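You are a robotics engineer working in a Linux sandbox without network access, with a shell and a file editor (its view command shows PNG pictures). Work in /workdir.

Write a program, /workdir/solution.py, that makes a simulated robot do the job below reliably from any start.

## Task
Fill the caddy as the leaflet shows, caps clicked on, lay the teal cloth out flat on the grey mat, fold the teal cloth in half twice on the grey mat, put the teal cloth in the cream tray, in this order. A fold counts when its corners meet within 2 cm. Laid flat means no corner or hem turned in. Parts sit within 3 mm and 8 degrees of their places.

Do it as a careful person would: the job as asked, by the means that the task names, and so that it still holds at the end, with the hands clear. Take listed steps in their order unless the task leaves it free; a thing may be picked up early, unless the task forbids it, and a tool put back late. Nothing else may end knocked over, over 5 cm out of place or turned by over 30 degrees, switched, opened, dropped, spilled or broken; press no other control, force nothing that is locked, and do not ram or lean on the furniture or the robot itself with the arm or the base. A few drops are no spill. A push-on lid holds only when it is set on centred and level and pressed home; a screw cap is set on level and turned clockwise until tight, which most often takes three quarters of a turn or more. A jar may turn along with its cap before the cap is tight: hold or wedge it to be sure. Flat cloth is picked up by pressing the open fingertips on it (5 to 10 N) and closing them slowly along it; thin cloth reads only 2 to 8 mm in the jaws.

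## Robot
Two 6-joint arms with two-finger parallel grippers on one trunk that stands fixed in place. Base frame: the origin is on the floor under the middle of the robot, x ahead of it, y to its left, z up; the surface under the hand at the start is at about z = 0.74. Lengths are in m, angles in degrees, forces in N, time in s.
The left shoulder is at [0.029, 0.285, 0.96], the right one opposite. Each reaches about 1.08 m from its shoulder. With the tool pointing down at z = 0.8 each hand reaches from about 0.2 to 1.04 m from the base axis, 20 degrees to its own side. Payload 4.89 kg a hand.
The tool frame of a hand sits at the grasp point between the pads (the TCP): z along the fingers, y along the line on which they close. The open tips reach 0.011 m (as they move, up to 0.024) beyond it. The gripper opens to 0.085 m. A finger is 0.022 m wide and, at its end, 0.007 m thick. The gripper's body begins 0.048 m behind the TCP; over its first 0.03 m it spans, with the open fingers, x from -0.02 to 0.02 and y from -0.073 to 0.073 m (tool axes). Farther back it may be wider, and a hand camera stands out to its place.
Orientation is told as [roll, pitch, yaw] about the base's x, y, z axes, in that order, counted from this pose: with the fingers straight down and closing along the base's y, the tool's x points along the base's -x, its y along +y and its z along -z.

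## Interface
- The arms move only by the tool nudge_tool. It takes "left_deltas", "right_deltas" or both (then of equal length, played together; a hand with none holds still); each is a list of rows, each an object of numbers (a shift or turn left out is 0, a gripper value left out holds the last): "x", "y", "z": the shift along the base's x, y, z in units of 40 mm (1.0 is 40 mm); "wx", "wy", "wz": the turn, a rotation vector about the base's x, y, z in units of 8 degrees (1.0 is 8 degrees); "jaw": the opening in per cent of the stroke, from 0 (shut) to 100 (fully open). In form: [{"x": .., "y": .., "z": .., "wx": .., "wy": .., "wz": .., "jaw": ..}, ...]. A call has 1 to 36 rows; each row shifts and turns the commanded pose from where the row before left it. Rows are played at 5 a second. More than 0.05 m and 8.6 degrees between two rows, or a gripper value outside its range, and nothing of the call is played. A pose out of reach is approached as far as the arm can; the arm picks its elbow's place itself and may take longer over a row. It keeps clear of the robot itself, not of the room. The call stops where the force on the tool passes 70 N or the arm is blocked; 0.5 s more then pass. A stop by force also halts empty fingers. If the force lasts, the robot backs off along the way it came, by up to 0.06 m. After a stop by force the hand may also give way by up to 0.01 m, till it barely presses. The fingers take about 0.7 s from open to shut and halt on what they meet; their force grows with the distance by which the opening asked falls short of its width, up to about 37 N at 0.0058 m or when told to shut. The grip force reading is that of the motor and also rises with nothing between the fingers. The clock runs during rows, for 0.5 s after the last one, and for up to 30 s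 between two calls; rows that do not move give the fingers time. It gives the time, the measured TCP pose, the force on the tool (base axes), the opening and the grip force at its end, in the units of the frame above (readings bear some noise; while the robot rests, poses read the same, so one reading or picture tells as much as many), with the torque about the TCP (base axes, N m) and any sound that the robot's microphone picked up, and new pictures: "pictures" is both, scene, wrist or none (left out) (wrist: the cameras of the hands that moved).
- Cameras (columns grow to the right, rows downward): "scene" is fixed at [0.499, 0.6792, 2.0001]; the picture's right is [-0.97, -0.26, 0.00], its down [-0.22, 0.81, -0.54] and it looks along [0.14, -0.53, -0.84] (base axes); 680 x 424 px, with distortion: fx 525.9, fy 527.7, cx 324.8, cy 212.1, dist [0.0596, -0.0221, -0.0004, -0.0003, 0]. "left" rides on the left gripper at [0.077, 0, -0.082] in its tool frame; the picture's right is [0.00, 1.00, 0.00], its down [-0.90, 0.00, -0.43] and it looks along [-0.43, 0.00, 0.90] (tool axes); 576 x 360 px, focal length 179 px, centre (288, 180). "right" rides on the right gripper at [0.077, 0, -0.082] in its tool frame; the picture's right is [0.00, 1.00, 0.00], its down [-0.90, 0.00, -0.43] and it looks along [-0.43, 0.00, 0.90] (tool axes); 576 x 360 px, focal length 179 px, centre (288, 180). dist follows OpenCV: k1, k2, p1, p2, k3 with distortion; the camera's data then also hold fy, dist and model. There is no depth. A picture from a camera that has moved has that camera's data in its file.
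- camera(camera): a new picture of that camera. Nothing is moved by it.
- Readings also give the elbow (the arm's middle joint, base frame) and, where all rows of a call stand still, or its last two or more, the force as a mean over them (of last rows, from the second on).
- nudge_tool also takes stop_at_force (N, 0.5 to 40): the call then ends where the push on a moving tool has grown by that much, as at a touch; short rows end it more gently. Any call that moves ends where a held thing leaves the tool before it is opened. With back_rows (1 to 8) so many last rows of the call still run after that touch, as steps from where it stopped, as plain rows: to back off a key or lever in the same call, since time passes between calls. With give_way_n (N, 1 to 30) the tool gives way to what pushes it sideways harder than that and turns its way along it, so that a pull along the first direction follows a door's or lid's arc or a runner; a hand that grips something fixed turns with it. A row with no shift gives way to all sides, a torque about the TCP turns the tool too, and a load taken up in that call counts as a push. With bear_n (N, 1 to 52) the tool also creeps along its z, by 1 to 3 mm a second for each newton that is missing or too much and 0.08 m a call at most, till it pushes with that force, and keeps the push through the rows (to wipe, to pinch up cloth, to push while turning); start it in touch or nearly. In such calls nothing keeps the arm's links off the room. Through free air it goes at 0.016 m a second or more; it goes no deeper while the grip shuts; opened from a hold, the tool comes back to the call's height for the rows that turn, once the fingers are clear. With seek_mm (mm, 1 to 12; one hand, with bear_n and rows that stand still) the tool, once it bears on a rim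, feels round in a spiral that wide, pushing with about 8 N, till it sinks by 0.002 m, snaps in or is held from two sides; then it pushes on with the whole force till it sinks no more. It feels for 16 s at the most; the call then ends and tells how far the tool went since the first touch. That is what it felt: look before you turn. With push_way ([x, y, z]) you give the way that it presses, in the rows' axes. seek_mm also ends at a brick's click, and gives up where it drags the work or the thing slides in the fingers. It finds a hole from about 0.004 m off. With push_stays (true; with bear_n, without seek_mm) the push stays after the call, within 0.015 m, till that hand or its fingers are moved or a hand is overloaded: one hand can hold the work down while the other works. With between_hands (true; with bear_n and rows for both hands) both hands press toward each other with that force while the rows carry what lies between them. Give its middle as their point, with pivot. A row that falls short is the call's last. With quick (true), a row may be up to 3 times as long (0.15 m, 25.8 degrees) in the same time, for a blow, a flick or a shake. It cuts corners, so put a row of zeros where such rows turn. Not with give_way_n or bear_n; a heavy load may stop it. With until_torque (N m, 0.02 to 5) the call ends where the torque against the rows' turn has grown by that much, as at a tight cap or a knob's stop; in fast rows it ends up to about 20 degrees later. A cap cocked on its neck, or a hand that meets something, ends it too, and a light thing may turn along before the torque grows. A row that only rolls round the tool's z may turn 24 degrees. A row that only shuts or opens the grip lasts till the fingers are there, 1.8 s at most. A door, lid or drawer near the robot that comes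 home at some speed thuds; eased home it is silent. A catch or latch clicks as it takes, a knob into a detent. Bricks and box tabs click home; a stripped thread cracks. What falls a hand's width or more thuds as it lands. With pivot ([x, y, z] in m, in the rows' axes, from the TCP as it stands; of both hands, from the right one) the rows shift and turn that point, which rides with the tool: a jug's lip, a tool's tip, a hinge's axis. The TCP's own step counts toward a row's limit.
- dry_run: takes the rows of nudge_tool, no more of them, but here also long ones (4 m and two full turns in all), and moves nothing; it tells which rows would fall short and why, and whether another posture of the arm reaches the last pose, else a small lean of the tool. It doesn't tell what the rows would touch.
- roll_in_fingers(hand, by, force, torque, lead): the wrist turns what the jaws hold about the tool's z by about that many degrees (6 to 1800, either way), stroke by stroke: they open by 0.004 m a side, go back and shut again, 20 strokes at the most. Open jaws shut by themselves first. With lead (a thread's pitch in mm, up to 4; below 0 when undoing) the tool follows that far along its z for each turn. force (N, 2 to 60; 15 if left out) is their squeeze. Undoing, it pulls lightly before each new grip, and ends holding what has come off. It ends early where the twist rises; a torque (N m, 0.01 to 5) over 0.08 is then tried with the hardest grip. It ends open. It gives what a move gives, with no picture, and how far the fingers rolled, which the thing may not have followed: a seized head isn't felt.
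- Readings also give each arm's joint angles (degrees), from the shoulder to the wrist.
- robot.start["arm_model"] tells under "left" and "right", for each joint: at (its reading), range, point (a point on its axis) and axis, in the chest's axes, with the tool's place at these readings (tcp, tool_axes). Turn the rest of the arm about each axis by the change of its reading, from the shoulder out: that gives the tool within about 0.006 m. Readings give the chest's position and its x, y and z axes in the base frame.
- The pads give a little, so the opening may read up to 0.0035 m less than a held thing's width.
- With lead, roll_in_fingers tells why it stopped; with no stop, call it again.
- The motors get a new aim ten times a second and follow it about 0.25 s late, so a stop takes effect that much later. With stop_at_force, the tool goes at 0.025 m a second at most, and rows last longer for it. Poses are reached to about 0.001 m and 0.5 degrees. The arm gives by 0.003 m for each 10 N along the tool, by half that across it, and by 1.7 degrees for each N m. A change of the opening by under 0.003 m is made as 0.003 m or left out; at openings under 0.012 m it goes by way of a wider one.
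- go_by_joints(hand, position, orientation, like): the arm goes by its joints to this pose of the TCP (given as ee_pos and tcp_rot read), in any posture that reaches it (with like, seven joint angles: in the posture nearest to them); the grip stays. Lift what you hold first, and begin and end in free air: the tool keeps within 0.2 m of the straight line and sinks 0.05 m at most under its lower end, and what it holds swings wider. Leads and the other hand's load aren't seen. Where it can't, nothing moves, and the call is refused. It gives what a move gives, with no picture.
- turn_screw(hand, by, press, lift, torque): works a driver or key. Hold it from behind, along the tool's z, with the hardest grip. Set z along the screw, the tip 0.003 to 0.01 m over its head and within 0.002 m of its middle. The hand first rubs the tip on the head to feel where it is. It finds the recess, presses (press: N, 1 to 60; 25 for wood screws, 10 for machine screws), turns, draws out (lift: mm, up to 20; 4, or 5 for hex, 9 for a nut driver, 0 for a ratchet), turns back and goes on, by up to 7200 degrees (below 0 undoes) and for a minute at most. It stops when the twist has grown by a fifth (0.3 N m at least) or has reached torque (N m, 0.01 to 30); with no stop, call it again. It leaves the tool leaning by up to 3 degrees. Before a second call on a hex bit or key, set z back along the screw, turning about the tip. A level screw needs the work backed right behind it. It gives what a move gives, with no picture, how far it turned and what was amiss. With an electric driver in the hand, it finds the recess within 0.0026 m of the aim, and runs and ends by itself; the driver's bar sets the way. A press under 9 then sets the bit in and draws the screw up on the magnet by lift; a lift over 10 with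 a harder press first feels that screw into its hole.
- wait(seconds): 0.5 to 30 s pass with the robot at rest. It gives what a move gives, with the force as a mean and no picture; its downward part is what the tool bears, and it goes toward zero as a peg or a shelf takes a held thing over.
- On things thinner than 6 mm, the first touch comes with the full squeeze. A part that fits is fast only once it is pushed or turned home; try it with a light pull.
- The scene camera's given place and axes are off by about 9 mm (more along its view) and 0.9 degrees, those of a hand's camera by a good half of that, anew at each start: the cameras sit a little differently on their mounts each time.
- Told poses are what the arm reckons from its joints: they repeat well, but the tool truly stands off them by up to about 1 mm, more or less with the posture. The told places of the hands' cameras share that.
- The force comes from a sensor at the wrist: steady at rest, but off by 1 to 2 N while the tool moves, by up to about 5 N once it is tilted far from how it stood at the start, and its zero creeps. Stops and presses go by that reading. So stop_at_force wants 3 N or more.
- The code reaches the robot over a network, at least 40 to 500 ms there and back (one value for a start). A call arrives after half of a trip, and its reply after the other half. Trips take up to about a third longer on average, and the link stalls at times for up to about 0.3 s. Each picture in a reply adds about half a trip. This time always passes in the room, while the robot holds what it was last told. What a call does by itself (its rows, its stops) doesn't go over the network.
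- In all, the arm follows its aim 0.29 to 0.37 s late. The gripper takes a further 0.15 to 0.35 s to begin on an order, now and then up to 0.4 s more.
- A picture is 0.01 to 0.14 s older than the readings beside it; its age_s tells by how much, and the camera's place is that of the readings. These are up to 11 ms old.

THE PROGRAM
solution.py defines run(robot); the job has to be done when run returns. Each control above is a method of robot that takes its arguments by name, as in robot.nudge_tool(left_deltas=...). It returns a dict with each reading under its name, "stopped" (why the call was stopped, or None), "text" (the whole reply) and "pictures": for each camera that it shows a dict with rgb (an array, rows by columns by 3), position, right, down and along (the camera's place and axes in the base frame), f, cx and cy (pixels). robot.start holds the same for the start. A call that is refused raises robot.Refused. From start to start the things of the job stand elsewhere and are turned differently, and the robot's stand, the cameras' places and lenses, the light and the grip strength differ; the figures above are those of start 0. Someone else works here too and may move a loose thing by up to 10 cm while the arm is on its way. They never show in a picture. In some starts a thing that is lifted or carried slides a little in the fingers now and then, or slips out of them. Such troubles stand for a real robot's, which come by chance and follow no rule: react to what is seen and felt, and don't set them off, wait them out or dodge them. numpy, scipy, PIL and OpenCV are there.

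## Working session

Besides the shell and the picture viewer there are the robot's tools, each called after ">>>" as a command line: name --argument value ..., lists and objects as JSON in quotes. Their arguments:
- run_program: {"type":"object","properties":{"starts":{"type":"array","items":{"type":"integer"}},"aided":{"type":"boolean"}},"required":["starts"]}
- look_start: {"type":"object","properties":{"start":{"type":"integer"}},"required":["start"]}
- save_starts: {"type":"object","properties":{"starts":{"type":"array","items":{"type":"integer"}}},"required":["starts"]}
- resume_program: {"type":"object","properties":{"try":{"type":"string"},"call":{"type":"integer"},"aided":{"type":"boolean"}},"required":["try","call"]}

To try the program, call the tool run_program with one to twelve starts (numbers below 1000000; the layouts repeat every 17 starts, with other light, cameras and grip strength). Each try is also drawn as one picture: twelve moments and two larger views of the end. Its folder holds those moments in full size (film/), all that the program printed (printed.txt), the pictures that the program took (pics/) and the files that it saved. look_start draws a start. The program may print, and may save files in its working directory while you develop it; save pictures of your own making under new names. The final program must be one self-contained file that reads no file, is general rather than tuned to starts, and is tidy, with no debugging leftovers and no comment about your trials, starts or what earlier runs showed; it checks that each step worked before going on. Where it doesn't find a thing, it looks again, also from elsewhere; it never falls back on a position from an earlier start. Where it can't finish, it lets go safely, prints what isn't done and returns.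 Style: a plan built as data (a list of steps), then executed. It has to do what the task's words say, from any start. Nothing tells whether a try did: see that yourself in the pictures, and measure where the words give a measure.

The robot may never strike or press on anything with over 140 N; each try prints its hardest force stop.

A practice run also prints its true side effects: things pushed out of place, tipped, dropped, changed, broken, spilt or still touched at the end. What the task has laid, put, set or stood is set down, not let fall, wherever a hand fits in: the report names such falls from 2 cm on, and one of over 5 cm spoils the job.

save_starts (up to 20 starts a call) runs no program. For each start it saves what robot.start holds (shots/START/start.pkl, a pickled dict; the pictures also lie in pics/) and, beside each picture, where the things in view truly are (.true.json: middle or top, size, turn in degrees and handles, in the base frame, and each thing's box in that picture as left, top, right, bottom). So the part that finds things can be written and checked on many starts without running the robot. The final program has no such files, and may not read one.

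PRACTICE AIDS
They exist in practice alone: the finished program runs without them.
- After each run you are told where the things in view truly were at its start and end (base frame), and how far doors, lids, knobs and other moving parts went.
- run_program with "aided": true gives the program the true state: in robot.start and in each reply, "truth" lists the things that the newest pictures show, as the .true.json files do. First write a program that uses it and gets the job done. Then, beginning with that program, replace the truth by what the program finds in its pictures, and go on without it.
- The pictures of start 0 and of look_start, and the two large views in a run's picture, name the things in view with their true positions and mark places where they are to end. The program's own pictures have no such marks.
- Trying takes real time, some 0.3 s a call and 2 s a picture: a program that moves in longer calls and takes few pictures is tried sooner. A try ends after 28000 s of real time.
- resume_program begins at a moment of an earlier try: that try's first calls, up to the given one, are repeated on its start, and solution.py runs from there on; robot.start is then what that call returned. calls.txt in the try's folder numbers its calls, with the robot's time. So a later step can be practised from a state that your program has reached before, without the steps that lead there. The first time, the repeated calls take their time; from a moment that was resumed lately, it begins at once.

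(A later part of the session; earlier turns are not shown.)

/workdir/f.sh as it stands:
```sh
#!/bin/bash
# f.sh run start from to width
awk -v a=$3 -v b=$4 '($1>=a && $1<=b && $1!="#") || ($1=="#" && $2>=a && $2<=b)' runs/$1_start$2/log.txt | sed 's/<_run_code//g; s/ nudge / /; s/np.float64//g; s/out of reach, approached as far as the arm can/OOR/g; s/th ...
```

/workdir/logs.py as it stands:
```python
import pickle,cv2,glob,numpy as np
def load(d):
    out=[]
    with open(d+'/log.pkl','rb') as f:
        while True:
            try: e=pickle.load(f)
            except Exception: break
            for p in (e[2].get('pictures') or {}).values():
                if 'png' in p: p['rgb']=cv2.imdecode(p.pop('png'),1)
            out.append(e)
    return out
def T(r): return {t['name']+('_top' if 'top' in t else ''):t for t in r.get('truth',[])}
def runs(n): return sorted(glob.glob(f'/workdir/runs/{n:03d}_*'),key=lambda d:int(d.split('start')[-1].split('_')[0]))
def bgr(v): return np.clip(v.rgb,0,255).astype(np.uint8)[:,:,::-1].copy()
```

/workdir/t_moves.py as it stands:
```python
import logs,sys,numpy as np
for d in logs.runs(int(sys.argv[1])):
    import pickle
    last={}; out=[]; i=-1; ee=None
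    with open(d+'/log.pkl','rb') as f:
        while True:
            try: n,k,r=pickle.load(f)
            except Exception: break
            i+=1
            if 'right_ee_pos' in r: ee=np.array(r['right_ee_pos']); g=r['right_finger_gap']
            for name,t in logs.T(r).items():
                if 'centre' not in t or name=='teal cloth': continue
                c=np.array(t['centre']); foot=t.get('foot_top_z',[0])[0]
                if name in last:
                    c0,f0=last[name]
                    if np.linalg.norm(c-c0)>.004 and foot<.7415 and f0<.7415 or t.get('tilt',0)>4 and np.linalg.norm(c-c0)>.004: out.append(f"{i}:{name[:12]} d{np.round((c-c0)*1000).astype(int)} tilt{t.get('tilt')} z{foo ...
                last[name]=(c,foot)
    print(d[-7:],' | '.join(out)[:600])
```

View /workdir/v/a.png

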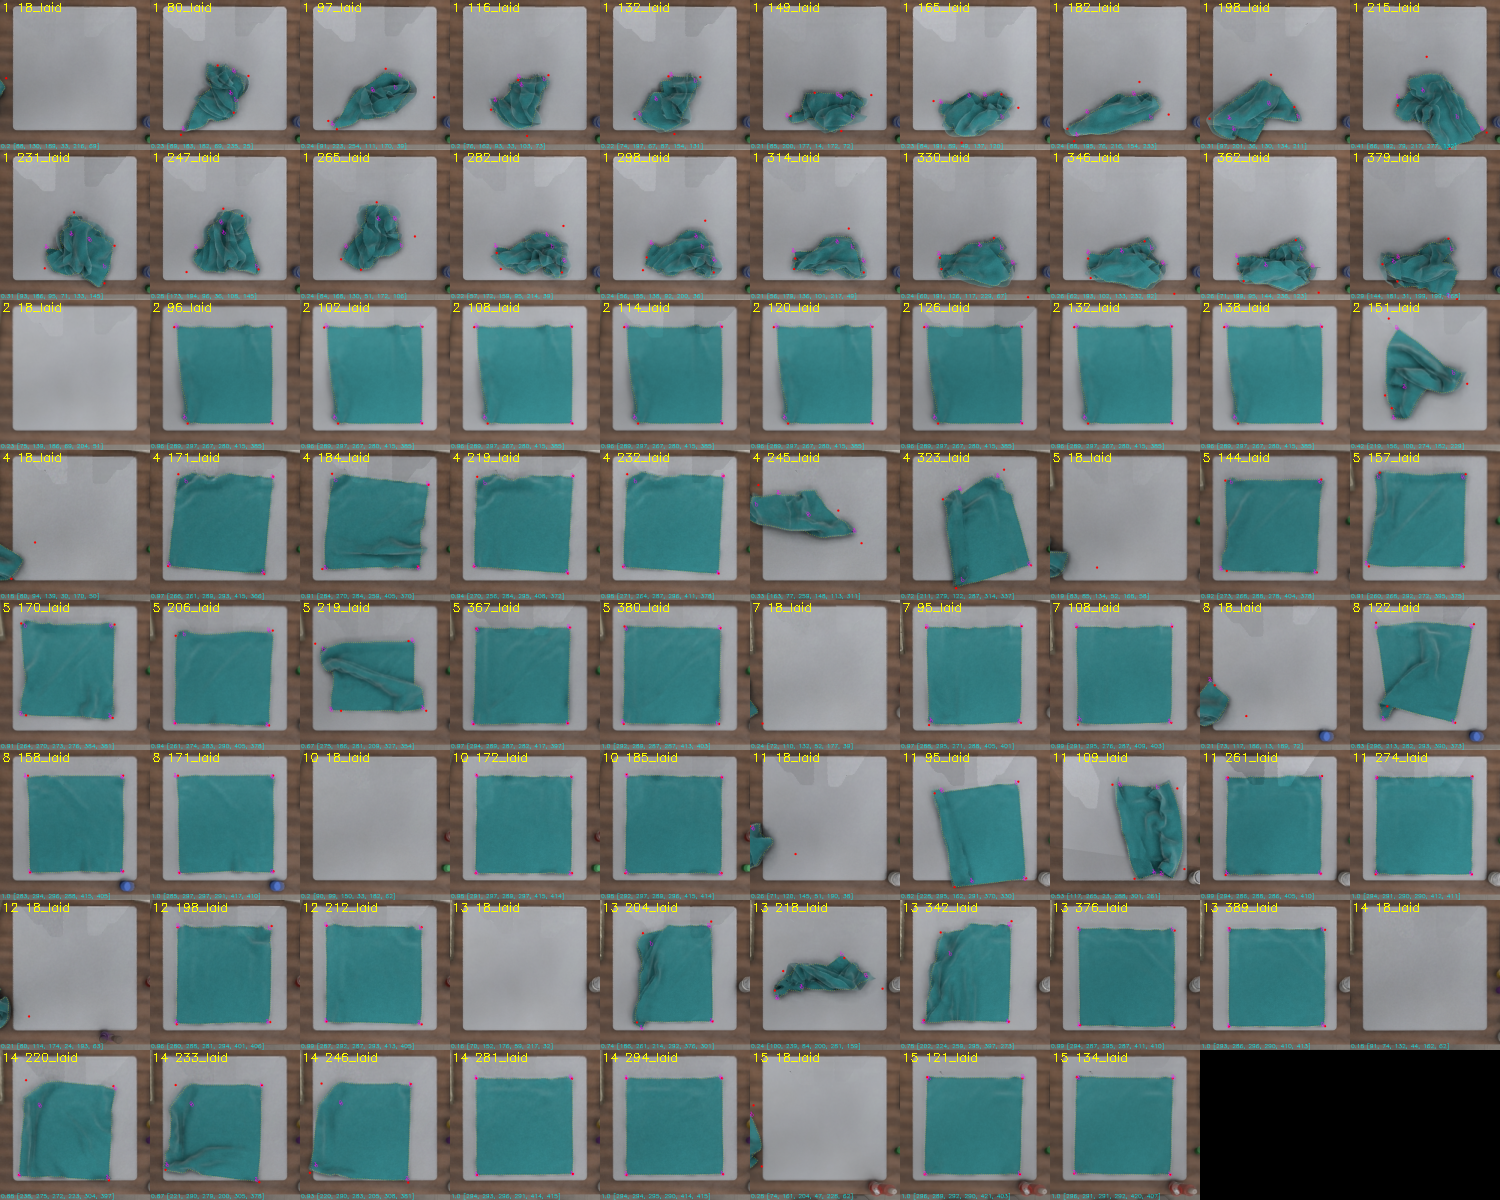

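```bash
cd /workdir && for n in 37 26; do python3 t_moves.py $n | cut -c1-200 | grep ":"; done; ./f.sh 042 18 181 186 140; ./f.sh 042 26 156 161 140; grep -h "# [0-9]* quad" runs/037_*/log.txt | sed 's/np.float64//g' | awk '{ $1="";$2="";$3=""; print }' | cut -c1-120 | head -0; python3 - <<'E'
import re,glob
for d in sorted(glob.glob('/workdir/runs/037_*')):
    L=[l for l in open(d+'/log.txt') if re.match(r'# \d+ (quad|TRUE laid)',l)]
    seen=set()
    for a,b in zip(L,L[1:]):
        if 'quad' in a and 'TRUE laid' in b:
            f=[float(x) for x in re.findall(r'-?\d+\.?\d*(?:e-\d+)?',a)][1:]; g=b.split()
            if float(g[5])>.85 and (g[4],g[5]) not in seen:
                seen.add((g[4],g[5])); print(d[-2:],'open',g[5],'area',g[4],'short %d ragged %d lacks %d skew %.1f'%(1000*(.295-min(f[:4])),1000*f[4],1000*max(f[5:9]),f[9]),''.join(g[6:12]))
E
```

```text
start12 124:lens brush d[-244   -1 -727] tilt43 z0.013 | 125:lens brush d[-62  17 -37] tilt90 z-0.002
_start3 87:alcohol bott d[ 1 -6  0] tilt0 z0.74
_start4 86:green bottle d[ 2 -5  0] tilt0 z0.74 | 87:green bottle d[  2 -12   0] tilt0 z0.74
_start8 187:blue bottle  d[-6 -6  0] tilt0 z0.74
start11 87:lens polish  d[ 2 -6  0] tilt0 z0.74
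start15 86:green bottle d[  1 -10   0] tilt0 z0.74 | 87:green bottle d[  5 -10   0] tilt0 z0.74 | 396:alcohol bott d[-6 -4  0] tilt0 z0.74 | 636:alcohol bott d[-18  -8   0] tilt0 z0.74
start16 55:screen spray d[ 1 -5  0] tilt0 z0.74 | 90:screen spray d[  2 -14   0] tilt1 z0.74
# 181 neck [2.0746 0.6236] 0.9 [1.3 0.1]
182 252.0 fly<capped  R [0.8458, -0.6621, 0.8855] [-0.1, -0.1, -37.3] F[0.3, -0.3, -0.3] g0.0465 0.0 
# 183 pick blue cap -37.5 [ 0.7847 -0.6145  0.74  ] 0.97 [-0.3 -0.5] others [0.51, -1, -1, 0.89, 0.63]
184 254.7 pick_up<put_cap_on  R [0.7817, -0.6124, 0.7968] [-0.1, -14.8, -37.7] F[-0.7, 0.0, -0.4] g0.0465 0.0 
# 185 hover [-12.1326   0.0867   0.    ] 0.0
186 256.5 pick_up<put_cap_on  R [0.7815, -0.6125, 0.8848] [-0.1, -14.8, -37.7] F[-0.1, -0.2, 0.0] g0.0465 0.0 
# 156 sits blue cap [0.6858 1.6871] 0.91 ([0.893, -0.214, 0.827], 0, 0.817)
157 184.3 fly<capped  R [0.7355, -0.2554, 0.8852] [0.1, -0.3, 7.4] F[0.6, -0.5, 0.2] g0.0544 0.0 
# 158 pick putty pot 7.5 [ 0.6595 -0.2657  0.74  ] 0.95 [ 0.5 -0.7] others [0.95, 0.91, 0.91]
159 186.1 pick_up<set_in_socket  R [0.6604, -0.2656, 0.8158] [-0.1, 0.4, 7.4] F[-0.5, -0.7, 0.1] g0.0544 0.0 
# 160 hover [ 2.5219 -5.1987  0.    ] 0.0
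161 187.2 pick_up<set_in_socket  R [0.6598, -0.2656, 0.8848] [-0.1, 0.4, 7.4] F[0.3, -0.7, -1.0] g0.0544 0.2 
10 open 0.98 area 0.0875 short 5 ragged 2 lacks 4 skew 0.2 [291,297,289,297,415,414]
10 open 0.98 area 0.0879 short 4 ragged 2 lacks 5 skew 0.2 [292,297,289,296,415,414]
11 open 0.99 area 0.0872 short 6 ragged 3 lacks 4 skew 1.9 [294,286,288,286,405,410]
11 open 1.0 area 0.0884 short 2 ragged 2 lacks 4 skew 0.9 [294,291,290,290,412,411]
12 open 0.96 area 0.0852 short 8 ragged 3 lacks 12 skew 1.9 [280,288,281,294,401,406]
12 open 0.99 area 0.087 short 3 ragged 2 lacks 8 skew 1.2 [287,292,287,293,413,405]
13 open 0.99 area 0.0875 short 5 ragged 2 lacks 7 skew 2.1 [294,287,295,287,411,410]
13 open 1.0 area 0.0882 short 1 ragged 2 lacks 6 skew 0.2 [293,286,296,290,410,413]
14 open 0.88 area 0.0781 short 27 ragged 9 lacks 39 skew 0.0 [238,275,272,223,304,397]
14 open 0.87 area 0.0769 short 32 ragged 9 lacks 28 skew 0.1 [221,290,279,200,305,378]
14 open 0.93 area 0.082 short 20 ragged 9 lacks 35 skew 1.4 [220,290,283,205,308,381]
14 open 1.0 area 0.0875 short 2 ragged 1 lacks 3 skew 0.1 [294,293,296,291,414,415]
14 open 1.0 area 0.0878 short 0 ragged 1 lacks 4 skew 0.1 [294,294,295,290,414,415]
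15 open 1.0 area 0.0874 short 2 ragged 2 lacks 4 skew 1.2 [296,289,292,290,421,403]
15 open 1.0 area 0.0879 short 0 ragged 2 lacks 4 skew 0.6 [296,291,291,292,420,407]
t2 open 0.96 area 0.0831 short 36 ragged 6 lacks 8 skew 4.0 [289,297,267,280,415,385]
t2 open 0.96 area 0.0832 short 37 ragged 5 lacks 8 skew 3.7 [289,297,267,280,415,385]
t2 open 0.96 area 0.0833 short 37 ragged 6 lacks 9 skew 4.0 [289,297,267,280,415,385]
t2 open 0.96 area 0.0834 short 36 ragged 5 lacks 9 skew 3.9 [289,297,267,280,415,385]
t4 open 0.97 area 0.0856 short 10 ragged 5 lacks 13 skew 2.7 [266,261,289,293,415,366]
t4 open 0.91 area 0.0807 short 41 ragged 6 lacks 16 skew 4.0 [284,270,284,259,405,370]
t4 open 0.94 area 0.0839 short 20 ragged 10 lacks 9 skew 0.8 [270,256,284,295,408,372]
t4 open 0.98 area 0.0861 short 10 ragged 7 lacks 14 skew 0.2 [271,264,287,296,411,378]
t5 open 0.92 area 0.0816 short 19 ragged 12 lacks 4 skew 0.8 [273,268,288,278,404,378]
t5 open 0.91 area 0.0804 short 31 ragged 4 lacks 6 skew 3.3 [260,268,292,272,395,375]
t5 open 0.91 area 0.08 short 29 ragged 11 lacks 6 skew 2.1 [264,270,273,276,384,381]
t5 open 0.94 area 0.0828 short 26 ragged 5 lacks 9 skew 2.5 [261,274,283,290,405,378]
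t5 open 0.97 area 0.0856 short 6 ragged 4 lacks 4 skew 2.3 [294,289,287,282,417,397]
t5 open 1.0 area 0.0877 short 2 ragged 1 lacks 5 skew 0.3 [292,289,287,287,413,403]
t7 open 0.97 area 0.0855 short 13 ragged 4 lacks 9 skew 0.3 [288,295,271,288,405,401]
t7 open 0.99 area 0.0865 short 7 ragged 3 lacks 11 skew 0.6 [291,295,276,287,409,403]
t8 open 1.0 area 0.0857 short 8 ragged 2 lacks 7 skew 0.3 [283,294,296,288,415,405]
t8 open 1.0 area 0.087 short 4 ragged 2 lacks 5 skew 0.0 [285,297,297,291,417,410]
```

```bash
cd /workdir && for s in 2 4 5 8 11 13 14; do for c in $(grep -E "^# [0-9]+ hem" runs/037_start$s/log.txt | awk '{print $2}' | head -2); do echo "== $s @$c"; ./f.sh 037 $s $((c+1)) $((c+10)) 400 | grep -v "^#" | awk 'NR==1 || /blocked|limit|OOR/' | sed -E 's/F\[[^]]*\] g[0-9.]+ [0-9.]+//g' | cut -c1-260 | head -3; done; done
```

```text
== 2 @96
97 190.1 fly<capped  L [0.6911, -0.0236, 0.8685] [0.0, 0.2, 1.1]  R [0.932, -0.0353, 0.8603] [1.9, -14.3, 2.8]  left hand OOR: row 7 (row 7: the arm would meet the other arm; short by 0.017 m and 0.0 degrees)
103 202.1 fly<capped  L [0.6924, -0.0222, 0.8695] [0.2, -0.2, 1.1]  R [0.933, -0.0345, 0.86] [1.7, -14.2, 2.1]  left hand OOR: row 7 (row 7: the arm would meet the other arm; short by 0.019 m and 0.0 degrees)
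== 2 @102
103 202.1 fly<capped  L [0.6924, -0.0222, 0.8695] [0.2, -0.2, 1.1]  R [0.933, -0.0345, 0.86] [1.7, -14.2, 2.1]  left hand OOR: row 7 (row 7: the arm would meet the other arm; short by 0.019 m and 0.0 degrees)
109 214.2 fly<capped  L [0.6916, -0.0218, 0.8701] [0.3, -0.3, 0.7]  R [0.9325, -0.0347, 0.8609] [1.9, -15.0, 2.4]  left hand OOR: row 7 (row 7: the arm would meet the other arm; short by 0.019 m and 0.0 degrees)
== 4 @184
185 336.3 fly<capped  L [0.6228, 0.1443, 0.799] [0.0, 0.2, -88.2]  R [0.623, -0.1068, 0.7991] [0.0, 0.1, 81.3]  
== 5 @170
171 329.1 fly<capped  L [0.7345, 0.1046, 0.7993] [0.0, -0.1, -95.9]  R [0.7274, -0.1274, 0.7985] [0.2, 0.1, 86.1]  
== 5 @219
220 425.5 fly<capped  L [0.7462, 0.0718, 0.7993] [-0.4, 0.0, -89.0]  R [0.7535, -0.1575, 0.7996] [0.2, 0.0, 96.2]  
== 8 @122
123 254.4 fly<capped  L [0.6984, -0.0383, 0.7992] [0.0, 0.1, -14.4]  R [0.9374, -0.0842, 0.8001] [-0.2, -9.7, -7.0]  
== 11 @95
96 176.1 fly<capped  L [0.6156, -0.1443, 0.7991] [0.2, 0.4, 5.7]  R [0.8648, -0.1246, 0.799] [0.2, 0.3, 1.2]  
102 193.4 shift<carry  L [0.6443, -0.1178, 0.9248] [-0.1, -0.1, -5.2]  R [0.8414, -0.1278, 0.9232] [0.2, -0.2, -8.0]  left hand OOR: row 2 (row 2: the arm would meet the other arm; short by 0.016 m and 5.0 degrees) | right hand OOR: row 2 (row 2: the arm would
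103 194.1 shift<let_cloth_go  L [0.6443, -0.1179, 0.9248] [-0.1, -0.2, -5.2]  R [0.8414, -0.1279, 0.9229] [0.2, -0.1, -8.0]  left hand OOR: row 1 (row 1: the arm would meet the other arm; short by 0.021 m and 0.0 degrees) | right hand OOR: row 1 (row 1: the ar
== 13 @204
205 399.4 fly<capped  L [0.6445, -0.0581, 0.7981] [-0.1, -0.1, -2.4]  R [0.8889, -0.0536, 0.7987] [0.5, 0.0, -3.2]  
211 415.7 shift<carry  L [0.6661, -0.0425, 0.9204] [-0.1, 0.1, -10.1]  R [0.87, -0.0546, 0.9101] [2.4, -4.2, -4.9]  right hand OOR: row 1 (row 1: the arm would meet the other arm; short by 0.014 m and 6.0 degrees)
== 13 @342
343 674.7 fly<capped  L [0.6414, -0.0442, 0.7992] [-0.1, 0.0, -1.3]  R [0.8881, -0.0497, 0.7985] [0.0, -0.2, 2.8]  
== 14 @246
247 461.9 fly<capped  L [0.5652, 0.0058, 0.7988] [0.3, -0.1, 1.2]  R [0.8161, 0.0005, 0.7991] [0.1, -0.1, -9.2]  
```

```bash
cd /workdir && ls && ls dev && wc -l dev/*.py && cat mk.sh
```

```text
__pycache__
calls.py
cor.py
dev
dev_025
dev_028
dev_036
dev_037
dev_041
f.sh
lg.sh
lib.py
logs.py
mk.sh
mont.py
n.sh
pics
r.sh
runs
sheet.py
shots
solution.py
sp.sh
start0
t_br.py
t_cal.py
t_dp.py
t_f1.py
t_geo.py
t_moves.py
t_parts.py
t_prof.py
t_tray.py
t_zoom.py
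truth.py
v
a_geom.py
b_view.py
c_rig.py
d_parts.py
devlog.py
e1.py
e2.py
e_room.py
f_caddy.py
g_cloth.py
h_handle.py
i_spread.py
j_fold.py
k_tray.py
lib0.py
x_c1.py
x_c2.py
x_c3.py
x_c4.py
x_c5.py
x_c6.py
x_c7.py
x_caddy.py
x_cal.py
x_f1.py
x_f2.py
x_f3.py
x_f4.py
x_f5.py
x_f6.py
x_i1.py
x_i2.py
x_p1.py
x_s1.py
x_s2.py
x_util.py
   115 dev/a_geom.py
   240 dev/b_view.py
   120 dev/c_rig.py
   222 dev/d_parts.py
    66 dev/devlog.py
    18 dev/e1.py
    23 dev/e2.py
    82 dev/e_room.py
   364 dev/f_caddy.py
   127 dev/g_cloth.py
   158 dev/h_handle.py
   296 dev/i_spread.py
   160 dev/j_fold.py
    69 dev/k_tray.py
    56 dev/lib0.py
    56 dev/x_c1.py
    24 dev/x_c2.py
    28 dev/x_c3.py
    36 dev/x_c4.py
    22 dev/x_c5.py
    15 dev/x_c6.py
    10 dev/x_c7.py
     9 dev/x_caddy.py
    18 dev/x_cal.py
    27 dev/x_f1.py
    16 dev/x_f2.py
    13 dev/x_f3.py
     5 dev/x_f4.py
     5 dev/x_f5.py
     4 dev/x_f6.py
    31 dev/x_i1.py
    29 dev/x_i2.py
    11 dev/x_p1.py
    20 dev/x_s1.py
     9 dev/x_s2.py
    61 dev/x_util.py
  2565 total
#!/bin/bash
# usage: mk.sh main-file...   (development build with logging)
cd /workdir; cat dev/[a-m]_*.py > lib.py; cat lib.py "$@" dev/devlog.py > solution.py; python3 -m py_compile solution.py
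printf 'def note(*a): print(*a)\ndef keep(n,i): cv2.imwrite("/workdir/v/k_"+n+".png",i)\n' >> lib.py
```

```bash
cd /workdir && cat dev/a_geom.py dev/b_view.py dev/c_rig.py
```

```text
"""Fills the cleaning caddy, then spreads the teal cloth, folds it twice and puts it in the tray."""
from collections import namedtuple

import cv2
import numpy as np
from scipy import ndimage, sparse
from scipy.optimize import least_squares
from scipy.sparse.csgraph import dijkstra
from scipy.spatial.transform import Rotation

HANDS = ("left", "right")
OTHER = {"left": "right", "right": "left"}
SIDE = {"left": 1.0, "right": -1.0}
UP = np.array([0.0, 0.0, 1.0])
DOWNWARD = [0, 0, -1]
FINGERS_DOWN = np.diag([-1.0, 1.0, -1.0])
STROKE = 0.085

TABLE_Z = 0.74
MAT_SIDE, MAT_Z = 0.38, TABLE_Z + 0.002


class Failed(Exception):
    """A step can't be finished."""


# ---------------------------------------------------------------- geometry

def unit(v):
    return np.asarray(v, float) / max(np.linalg.norm(v), 1e-12)


def dist(a, b):
    return float(np.linalg.norm(np.subtract(a, b)))


def at(xy, z):
    return np.array([xy[0], xy[1], z], float)


def heading(degrees):
    return np.array([np.cos(np.radians(degrees)), np.sin(np.radians(degrees))])


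def frame(degrees):
    return np.column_stack([heading(degrees), heading(degrees + 90)])


def bearing(v):
    return float(np.degrees(np.arctan2(v[1], v[0])))


def wrap(degrees, period=360.0):
    return (degrees + period / 2) % period - period / 2


def across(v):
    return np.array([-v[1], v[0]])


def turn(rotvec_degrees):
    return Rotation.from_rotvec(rotvec_degrees, degrees=True).as_matrix()


def rotvec(matrix):
    return Rotation.from_matrix(matrix).as_rotvec(degrees=True)


def down(yaw=0.0, lean=(0.0, 0.0)):
    """Tool axes with the fingers down; lean is the way they point off plumb, its length in degrees."""
    return turn([lean[1], -lean[0], 0.0]) @ turn(yaw * UP) @ FINGERS_DOWN


def tip_reach(gap):
    """How far the finger tips stand beyond the TCP at this opening."""
    link = 0.0572
    return 0.024 - link + np.sqrt(link ** 2 - (gap / 2 - 0.005) ** 2)


class ArmModel:
    """Kinematics of one arm, to tell beforehand which poses it reaches."""

    def __init__(self, model, chest_position, chest_axes):
        chest = np.array(chest_axes, float).T
        self.used = [i for i, axis in enumerate(model["axis"]) if np.any(axis)]
        self.zero = np.array(model["at"])[self.used]
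        self.range = np.array(model["range"])[self.used]
        self.points = np.array(model["point"])[self.used] @ chest.T + chest_position
        self.axes = np.array(model["axis"])[self.used] @ chest.T
        self.tcp = chest @ model["tcp"] + chest_position
        self.tool = chest @ np.array(model["tool_axes"]).T

    def forward(self, joints):
        rotation, shift, axes, points = np.eye(3), np.zeros(3), [], []
        for step, axis, point in zip(turn(self.axes * (joints - self.zero)[:, None]), self.axes, self.points):
            axes.append(rotation @ axis)
            points.append(rotation @ point + shift)
            shift = shift + rotation @ (point - step @ point)
            rotation = rotation @ step
        return rotation @ self.tcp + shift, rotation @ self.tool, np.array(axes), np.array(points)

    def solve(self, position, axes, joints):
        """Joint angles for the pose, near the given ones; None if it is out of easy reach."""
        for _ in range(40):
            tcp, tool, joint_axes, points = self.forward(joints)
            error = np.r_[position - tcp, 0.3 * np.radians(rotvec(axes @ tool.T))]
            if np.linalg.norm(error) < 3e-4:
                within = np.all((joints > self.range[:, 0] + 3) & (joints < self.range[:, 1] - 3))
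                return joints if within and joints[2] > 16 and 20 < joints[4] < 160 else None
            jacobian = np.vstack([np.cross(joint_axes, tcp - points).T, 0.3 * joint_axes.T])
            step = np.degrees(np.linalg.solve(jacobian.T @ jacobian + 1e-4 * np.eye(6), jacobian.T @ error))
            joints = joints + step * min(1.0, 20 / np.abs(step).max())
        return None


# ---------------------------------------------------------------- pictures

MAT_GREY = np.array([160.0, 162.0, 166.0])
# Hue, half its range, and the saturation from which it counts.
HUES = {"red": (0, 12, 0.5), "orange": (24, 12, 0.58), "yellow": (50, 15, 0.48), "green": (128, 32, 0.3),
        "teal": (183, 13, 0.26), "blue": (222, 20, 0.36), "purple": (278, 32, 0.3)}


def ramp(value, zero, one):
    return np.clip((value - zero) / (one - zero), 0, 1)


def disc(radius):
    y, x = np.mgrid[-int(radius):int(radius) + 1, -int(radius):int(radius) + 1]
    return (np.hypot(x, y) <= radius).astype(np.uint8)


class Camera:
    """What has been learnt of a camera: how it really sits on its mount, and its colour cast."""

    def __init__(self):
        self.mount = np.zeros(6)
        self.gain = np.ones(3)


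class View:
    """One picture, with the means to go between its pixels and the base frame."""

    def __init__(self, picture, camera, gap=None):
        self.raw = np.asarray(picture["rgb"], np.float32)
        self.camera = camera
        self.told_axes = Rotation.from_matrix(
            np.column_stack([picture["right"], picture["down"], picture["along"]])).as_matrix()
        self.told_origin = np.array(picture["position"], float)
        self.focal = np.array([picture["f"], picture.get("fy", picture["f"])])
        self.centre = np.array([picture["cx"], picture["cy"]]) - 0.5
        self.radial = np.asarray(picture.get("dist", np.zeros(5)))[:2]
        self.gap = gap
        self.clear = np.ones(self.raw.shape[:2], np.float32)
        self.refresh()

    def refresh(self):
        self.axes, self.origin = self.pose(self.camera.mount)
        self.rgb = self.raw * self.camera.gain.astype(np.float32)
        self.colours = {}
        if self.gap is not None:
            self.hide_gripper(self.gap)

    def pose(self, mount):
        return self.told_axes @ turn(mount[3:]), self.told_origin + self.told_axes @ mount[:3]

    def hide_gripper(self, gap):
        """Marks the pixels that a hand's own gripper may cover."""
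        to_camera = np.array([[0.0, 1.0, 0.0], [-0.903, 0.0, -0.43], [-0.43, 0.0, 0.903]])
        half, tip, mount = gap / 2, tip_reach(gap), self.camera.mount
        boxes = [((-0.022, 0.022), (-0.04, 0.04), (-0.075, -0.046))]
        for s in (-1, 1):
            boxes.append(((-0.011, 0.011), (s * half, s * (half + 0.007)), (tip - 0.04, tip - 0.003)))
            boxes.append(((-0.008, 0.008), (s * half, s * (half + 0.014)), (tip - 0.04, tip - 0.012)))
            boxes.append(((-0.014, 0.014), (s * 0.7 * half, s * (half + 0.028)), (-0.06, tip - 0.041)))
        covered = np.zeros(self.raw.shape[:2], np.uint8)
        for box in boxes:
            corners = np.array(np.meshgrid(*box)).reshape(3, -1).T
            q = ((corners - [0.077, 0.0, -0.082]) @ to_camera.T - mount[:3]) @ turn(mount[3:])
            pixels = q[:, :2] / q[:, 2:] * self.focal + self.centre
            cv2.fillConvexPoly(covered, cv2.convexHull(np.round(pixels).astype(np.int32)), 1)
        self.clear = 1 - cv2.dilate(covered, disc(3 if mount.any() else 18)).astype(np.float32)

    def colour(self, name):
        """How surely each pixel has this colour, from 0 to 1."""
        if name not in self.colours:
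            hue, saturation, value = cv2.split(cv2.cvtColor(cv2.GaussianBlur(self.rgb, (0, 0), 0.5), cv2.COLOR_RGB2HSV))
            if name == "pale":
                likeness = ramp(saturation, 0.26, 0.14) * ramp(value, 70, 100)
            elif name == "wood":
                likeness = ramp(np.abs(wrap(hue - 18)), 25, 15) * ramp(saturation, 0.18, 0.26) * ramp(value, 35, 55)
            elif name == "cream":
                likeness = ramp(np.abs(wrap(hue - 46)), 22, 14) * ramp(saturation, 0.04, 0.09) * ramp(value, 55, 85)
            elif name == "edge":
                likeness = ramp(cv2.morphologyEx(np.log(value * (1 - saturation) + 10), cv2.MORPH_GRADIENT, disc(1)), 0.04, 0.2)
            else:
                middle, width, least = HUES[name]
                likeness = (ramp(np.abs(wrap(hue - middle)), 1.3 * width, 0.7 * width)
                            * ramp(saturation, least - 0.09, least + 0.09) * ramp(saturation * value, 8, 20))
            self.colours[name] = likeness.astype(np.float32)
        return self.colours[name]

    def project(self, points, mount=None):
        axes, origin = (self.axes, self.origin) if mount is None else self.pose(mount)
        q = (np.asarray(points) - origin) @ axes
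        flat = q[..., :2] / np.maximum(q[..., 2:], 1e-4)
        r2 = np.minimum((flat ** 2).sum(-1, keepdims=True), 1.5)
        return flat * (1 + self.radial[0] * r2 + self.radial[1] * r2 ** 2) * self.focal + self.centre

    def rays(self, pixels, mount=None):
        axes = self.axes if mount is None else self.pose(mount)[0]
        flat = (np.asarray(pixels, float) - self.centre) / self.focal
        r2 = (flat ** 2).sum(-1, keepdims=True)
        flat = flat / (1 + self.radial[0] * r2 + self.radial[1] * r2 ** 2)
        return np.concatenate([flat, np.ones_like(r2)], -1) @ axes.T

    def on_plane(self, pixels, z, mount=None):
        origin = self.origin if mount is None else self.pose(mount)[1]
        rays = self.rays(pixels, mount)
        return (origin + rays * (z - origin[2]) / np.minimum(rays[..., 2:], -1e-6))[..., :2]

    def sample(self, pixels, image=None):
        """The image (the colours, if none is given) at these pixels; zero outside the picture."""
        image = self.rgb if image is None else image
        flat = np.clip(pixels, -9, 9999).reshape(-1, 2).astype(np.float32)
        padded = np.pad(flat, ((0, -len(flat) % 1024), (0, 0))).reshape(-1, 1024, 2)
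        values = cv2.remap(image, padded, None, cv2.INTER_LINEAR)
        return values.reshape(-1, *image.shape[2:])[:len(flat)].reshape(pixels.shape[:-1] + image.shape[2:])

    def sees(self, pixels):
        return self.sample(pixels, self.clear) > 0.99


class Grid:
    """A rectangle of the table as a raster: rows run along x, columns along y."""

    def __init__(self, low, high, cell):
        self.low, self.cell = np.array(low, float), cell
        self.xy = np.stack(np.meshgrid(np.arange(low[0], high[0], cell), np.arange(low[1], high[1], cell),
                                       indexing="ij"), -1)

    def pixels(self, view, z):
        return view.project(lifted(self.xy, z))

    def best(self, score):
        return self.xy[np.unravel_index(np.argmax(score), score.shape)].copy()

    def index(self, xy):
        return (np.asarray(xy) - self.low) / self.cell

    def read(self, image, xy):
        return ndimage.map_coordinates(np.asarray(image, np.float32), np.moveaxis(self.index(xy), -1, 0), order=1)


def lifted(xy, z):
    return np.concatenate([xy, np.broadcast_to(z, xy.shape[:-1])[..., None]], -1)


def square_outline(centre, yaw, side, count, margin):
    """Points along the four sides of a square, and the outward direction at each."""
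    normals = np.repeat([heading(yaw + 90 * k) for k in range(4)], count, 0)
    along = np.tile(np.linspace(-1, 1, count) * (side / 2 - margin), 4)[:, None]
    return centre + normals * side / 2 + along * normals[:, ::-1] * [-1, 1], normals


def square_search(grid, image, side, band):
    """Centre, yaw and contrast of the square that is highest in the image just inside its edge, against outside."""
    reach = int(0.75 * side / grid.cell) + int(band / grid.cell) + 1
    offsets = np.stack(np.mgrid[-reach:reach + 1, -reach:reach + 1], -1) * grid.cell
    found = []
    for yaw in np.arange(-45, 45, 3.0):
        edge = np.maximum(np.abs(offsets @ heading(yaw)), np.abs(offsets @ heading(yaw + 90))) - side / 2
        inside, outside = (edge < 0) & (edge > -band), (edge > 0) & (edge < band)
        kernel = (inside / inside.sum() - outside / outside.sum()).astype(np.float32)
        score = cv2.filter2D(image.astype(np.float32), -1, kernel, borderType=cv2.BORDER_CONSTANT)
        found.append((score.max(), yaw, grid.best(score)))
    contrast, yaw, centre = max(found, key=lambda f: f[0])
    return centre, yaw, contrast


def edge_pixels(view, image, points, normals, reach):
    """Where the image falls most steeply on the way outward through each point: pixels, and by how much it falls."""
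    start = view.project(points)
    way = view.project(points + normals * 1e-3) - start
    span = np.clip(np.linalg.norm(way, axis=-1, keepdims=True) * reach / 1e-3, 2.0, 25.0)
    way = way / np.maximum(np.linalg.norm(way, axis=-1, keepdims=True), 1e-9)
    pixels = start[:, None] + (np.linspace(-1, 1, 41) * span)[..., None] * way[:, None]
    fall = view.sample(pixels - 0.8 * way[:, None], image) - view.sample(pixels + 0.8 * way[:, None], image)
    top = fall.max(1, keepdims=True)
    peak = np.argmax(fall, 1)
    close = np.abs(np.arange(41) - peak[:, None]) * span / 20 < 1.8
    weight = np.clip(fall - 0.6 * top, 0, None) * close + 1e-9
    found = (pixels * weight[..., None]).sum(1) / weight.sum(1, keepdims=True)
    seen = view.sees(found - 3 * way) & view.sees(found + 3 * way) & (peak > 0) & (peak < 40)
    return found, np.where(seen, top[:, 0], 0.0), way


def warmth(rgb):
    return (rgb[..., 0] - rgb[..., 2]) / (rgb[..., 0] + rgb[..., 2] + 10)


Square = namedtuple("Square", "centre yaw")


def find_mat(views):
    """The grey mat, roughly: a square of its size that is paler and cooler than the wood around it."""
    grid = Grid((0.1, -0.9), (1.4, 0.9), 0.005)
    total, count = 0.0, 0.0
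    for view in views:
        pixels = grid.pixels(view, MAT_Z)
        rgb, seen = view.sample(pixels), view.sees(pixels)
        wood = np.clip((warmth(rgb) - 0.08) / 0.08, 0, 1)
        pale = np.clip((rgb.min(-1) - 90) / 30, 0, 1) * (1 - wood)
        total, count = total + (pale - wood) * seen, count + seen
    centre, yaw, contrast = square_search(grid, total / np.maximum(count, 1), MAT_SIDE, 0.025)
    return Square(centre, yaw) if contrast > 0.7 else None


def calibrate(camera, views, mat):
    """Fits the camera's mount and the mat's place to the mat's edges in several views; None if they don't agree."""
    values = np.r_[camera.mount, mat.centre, mat.yaw, MAT_SIDE]
    spread = np.r_[[0.006] * 3, [0.8] * 3]
    for reach, tolerance in ((0.03, 3.0), (0.012, 0.7), (0.004, 0.3), (0.003, 0.2)):
        points, normals = square_outline(values[6:8], values[8], values[9], 60, 0.025)
        sides, edges = np.repeat(np.arange(4), 60), []
        for view in views:
            found, fall, way = edge_pixels(view, view.rgb[..., 2].copy(), lifted(points, MAT_Z), lifted(normals, 0), reach)
            inner, outer = view.sample(found - 3 * way), view.sample(found + 3 * way)
            good = (fall > 20) & (warmth(outer) - warmth(inner) > 0.1) & (inner.min(1) > 90)
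            size = np.linalg.norm(view.on_plane(found + way, MAT_Z) - view.on_plane(found, MAT_Z), axis=1)
            edges.append((view, found[good], sides[good], size[good]))

        def misfit(v):
            outward = np.array([heading(v[8] + 90 * k) for k in range(4)])
            off = [(((view.on_plane(found, MAT_Z, v[:6]) - v[6:8]) * outward[side]).sum(1) - v[9] / 2) / size
                   for view, found, side, size in edges]
            return np.concatenate(off + [0.2 * v[:6] / spread, [0.2 * (v[9] - MAT_SIDE) / 0.001]])

        fit = least_squares(misfit, values, loss="cauchy", f_scale=tolerance, x_scale=np.r_[spread, 0.01, 0.01, 1, 0.01])
        values = fit.x
        camera.mount = values[:6]
        for view in views:
            view.refresh()
    if np.sum(np.abs(fit.fun) < 0.4) < 80 * len(views):
        camera.mount = np.zeros(6)
        return None
    inside = lifted(square_outline(values[6:8], values[8], 0.6 * MAT_SIDE, 30, 0)[0], MAT_Z)
    greys = np.vstack([v.sample(v.project(inside), v.raw)[v.sees(v.project(inside))] for v in views])
    camera.gain = MAT_GREY / np.median(greys, 0)
    for view in views:
        view.refresh()
    calibrate.fit = fit  #DEV
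    return Square(values[6:8], values[8])


# ---------------------------------------------------------------- moving the arms

Pose = namedtuple("Pose", "position axes gap", defaults=(None, None))
ROW_SHIFT, ROW_TURN, MOST_ROWS = 0.04, 8.0, 36


class Rig:
    """The robot, driven by absolute poses."""

    def __init__(self, robot):
        self.robot = robot
        self.reply = robot.start
        self.snaps = 0
        self.cameras = {name: Camera() for name in HANDS + ("scene",)}
        self.models = {hand: ArmModel(robot.start["arm_model"][hand], robot.start["chest position"],
                                      robot.start["chest axes"]) for hand in HANDS}

    def position(self, hand):
        return np.array(self.reply[hand + "_ee_pos"], float)

    def axes(self, hand):
        return Rotation.from_euler("xyz", self.reply[hand + "_tcp_rot"], degrees=True).as_matrix() @ FINGERS_DOWN

    def gap(self, hand):
        return self.reply[hand + "_finger_gap"]

    def force(self, hand):
        return np.array(self.reply.get(hand + "_mean force", self.reply[hand + "_contact_force"]), float)

    def reaches(self, hand, position, axes):
        model = self.models[hand]
        return model.solve(np.asarray(position), axes, model.zero) is not None

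    def leaning(self, hand, positions, axes, level=False):
        """The axes, leant away from the shoulder no more than it takes to reach all the positions.

        With level, both finger tips stay equally high."""
        positions = np.atleast_2d(positions)
        hinge = at(-across(unit(positions.mean(0)[:2] - self.models[hand].points[0, :2])), 0)
        if level:
            hinge = axes[:, 1] * np.sign(hinge @ axes[:, 1])
        for degrees in range(0, 56, 5):
            leant = turn(hinge * degrees) @ axes
            if all(self.reaches(hand, p, leant) for p in positions):
                return leant
        return self.leaning(hand, positions, axes) if level else leant

    def yaw(self, hand):
        return wrap(bearing(self.axes(hand)[:, 1]) - 90)

    def rows(self, paths, step, still):
        """Rows that take each hand through its poses; the hands pass their n-th poses together."""
        now = {hand: Pose(self.position(hand), self.axes(hand), self.gap(hand)) for hand in paths}
        rows = {hand: [] for hand in paths}
        for k in range(max(map(len, paths.values()))):
            legs = {}
            for hand, path in paths.items():
                goal, here = path[min(k, len(path) - 1)], now[hand]
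                now[hand] = Pose(*(old if new is None else new for old, new in zip(here, goal)))
                legs[hand] = (now[hand].position - here.position, self.twist(here.axes, now[hand].axes), goal.gap)
            count = max(1, *(int(np.ceil(max(np.linalg.norm(shift) / step, np.linalg.norm(twist) / ROW_TURN) - 1e-6))
                             for shift, twist, _ in legs.values()))
            for hand, (shift, twist, gap) in legs.items():
                row = dict(zip(("x", "y", "z", "wx", "wy", "wz"),
                               (np.r_[shift / ROW_SHIFT, twist / ROW_TURN] / count).tolist()))
                if gap is not None:
                    row["jaw"] = float(np.clip(100 * gap / STROKE, 0, 100))
                rows[hand] += [dict(row) for _ in range(count)]
        return {hand: rows[hand] + [{} for _ in range(still)] for hand in paths}

    @staticmethod
    def twist(start, goal):
        """The turn between two tool attitudes that doesn't pass the end of the wrist's range."""
        vector = rotvec(goal @ start.T)
        change = bearing(-goal[:, 0]) - bearing(-start[:, 0])
        if abs(change) > 170 and change * vector[2] < 0 and np.linalg.norm(vector) > 90:
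            return vector - 360 * unit(vector)
        return vector

    def play(self, rows, **options):
        count = len(next(iter(rows.values())))
        for first in range(0, count, MOST_ROWS):
            part = {hand + "_deltas": own[first:first + MOST_ROWS] for hand, own in rows.items()}
            self.reply = self.robot.nudge_tool(**part, **options)
            self.snaps += any(sound in str(self.reply.get("heard")) for sound in ("snap", "click"))
            if self.reply["stopped"] or "out of reach" in self.reply["text"]:
                return False
        return True

    def move(self, step=ROW_SHIFT, still=0, options=None, **paths):
        """Moves hands through poses (one or a list each); False if the robot stopped on the way."""
        paths = {hand: [path] if isinstance(path, Pose) else path for hand, path in paths.items()}
        return self.play(self.rows(paths, step, still), **(options or {}))

    def go(self, hand, *poses, step=ROW_SHIFT, still=0, **options):
        return self.move(step, still, options, **{hand: list(poses)})

    def felt_leave(self):
        return "left the tool" in (self.reply["stopped"] or "")

    def shift(self, step=ROW_SHIFT, still=0, **poses):
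        """Moves hands to one pose each, also past a stop for something that left the fingers."""
        for _ in range(4):
            arrived = self.move(step, still, **poses)
            if arrived or not self.felt_leave():
                return arrived
        return False

    def set_gap(self, **gaps):
        rows = {hand: [{"jaw": float(np.clip(100 * gap / STROKE, 0, 100))}] for hand, gap in gaps.items()}
        if not self.play(rows):
            self.play(rows)

    def view(self, name, picture):
        return View(picture, self.cameras[name], self.gap(name) if name in HANDS else None)

    def look(self, name):
        return self.view(name, self.robot.camera(camera=name)["pictures"][name])
```

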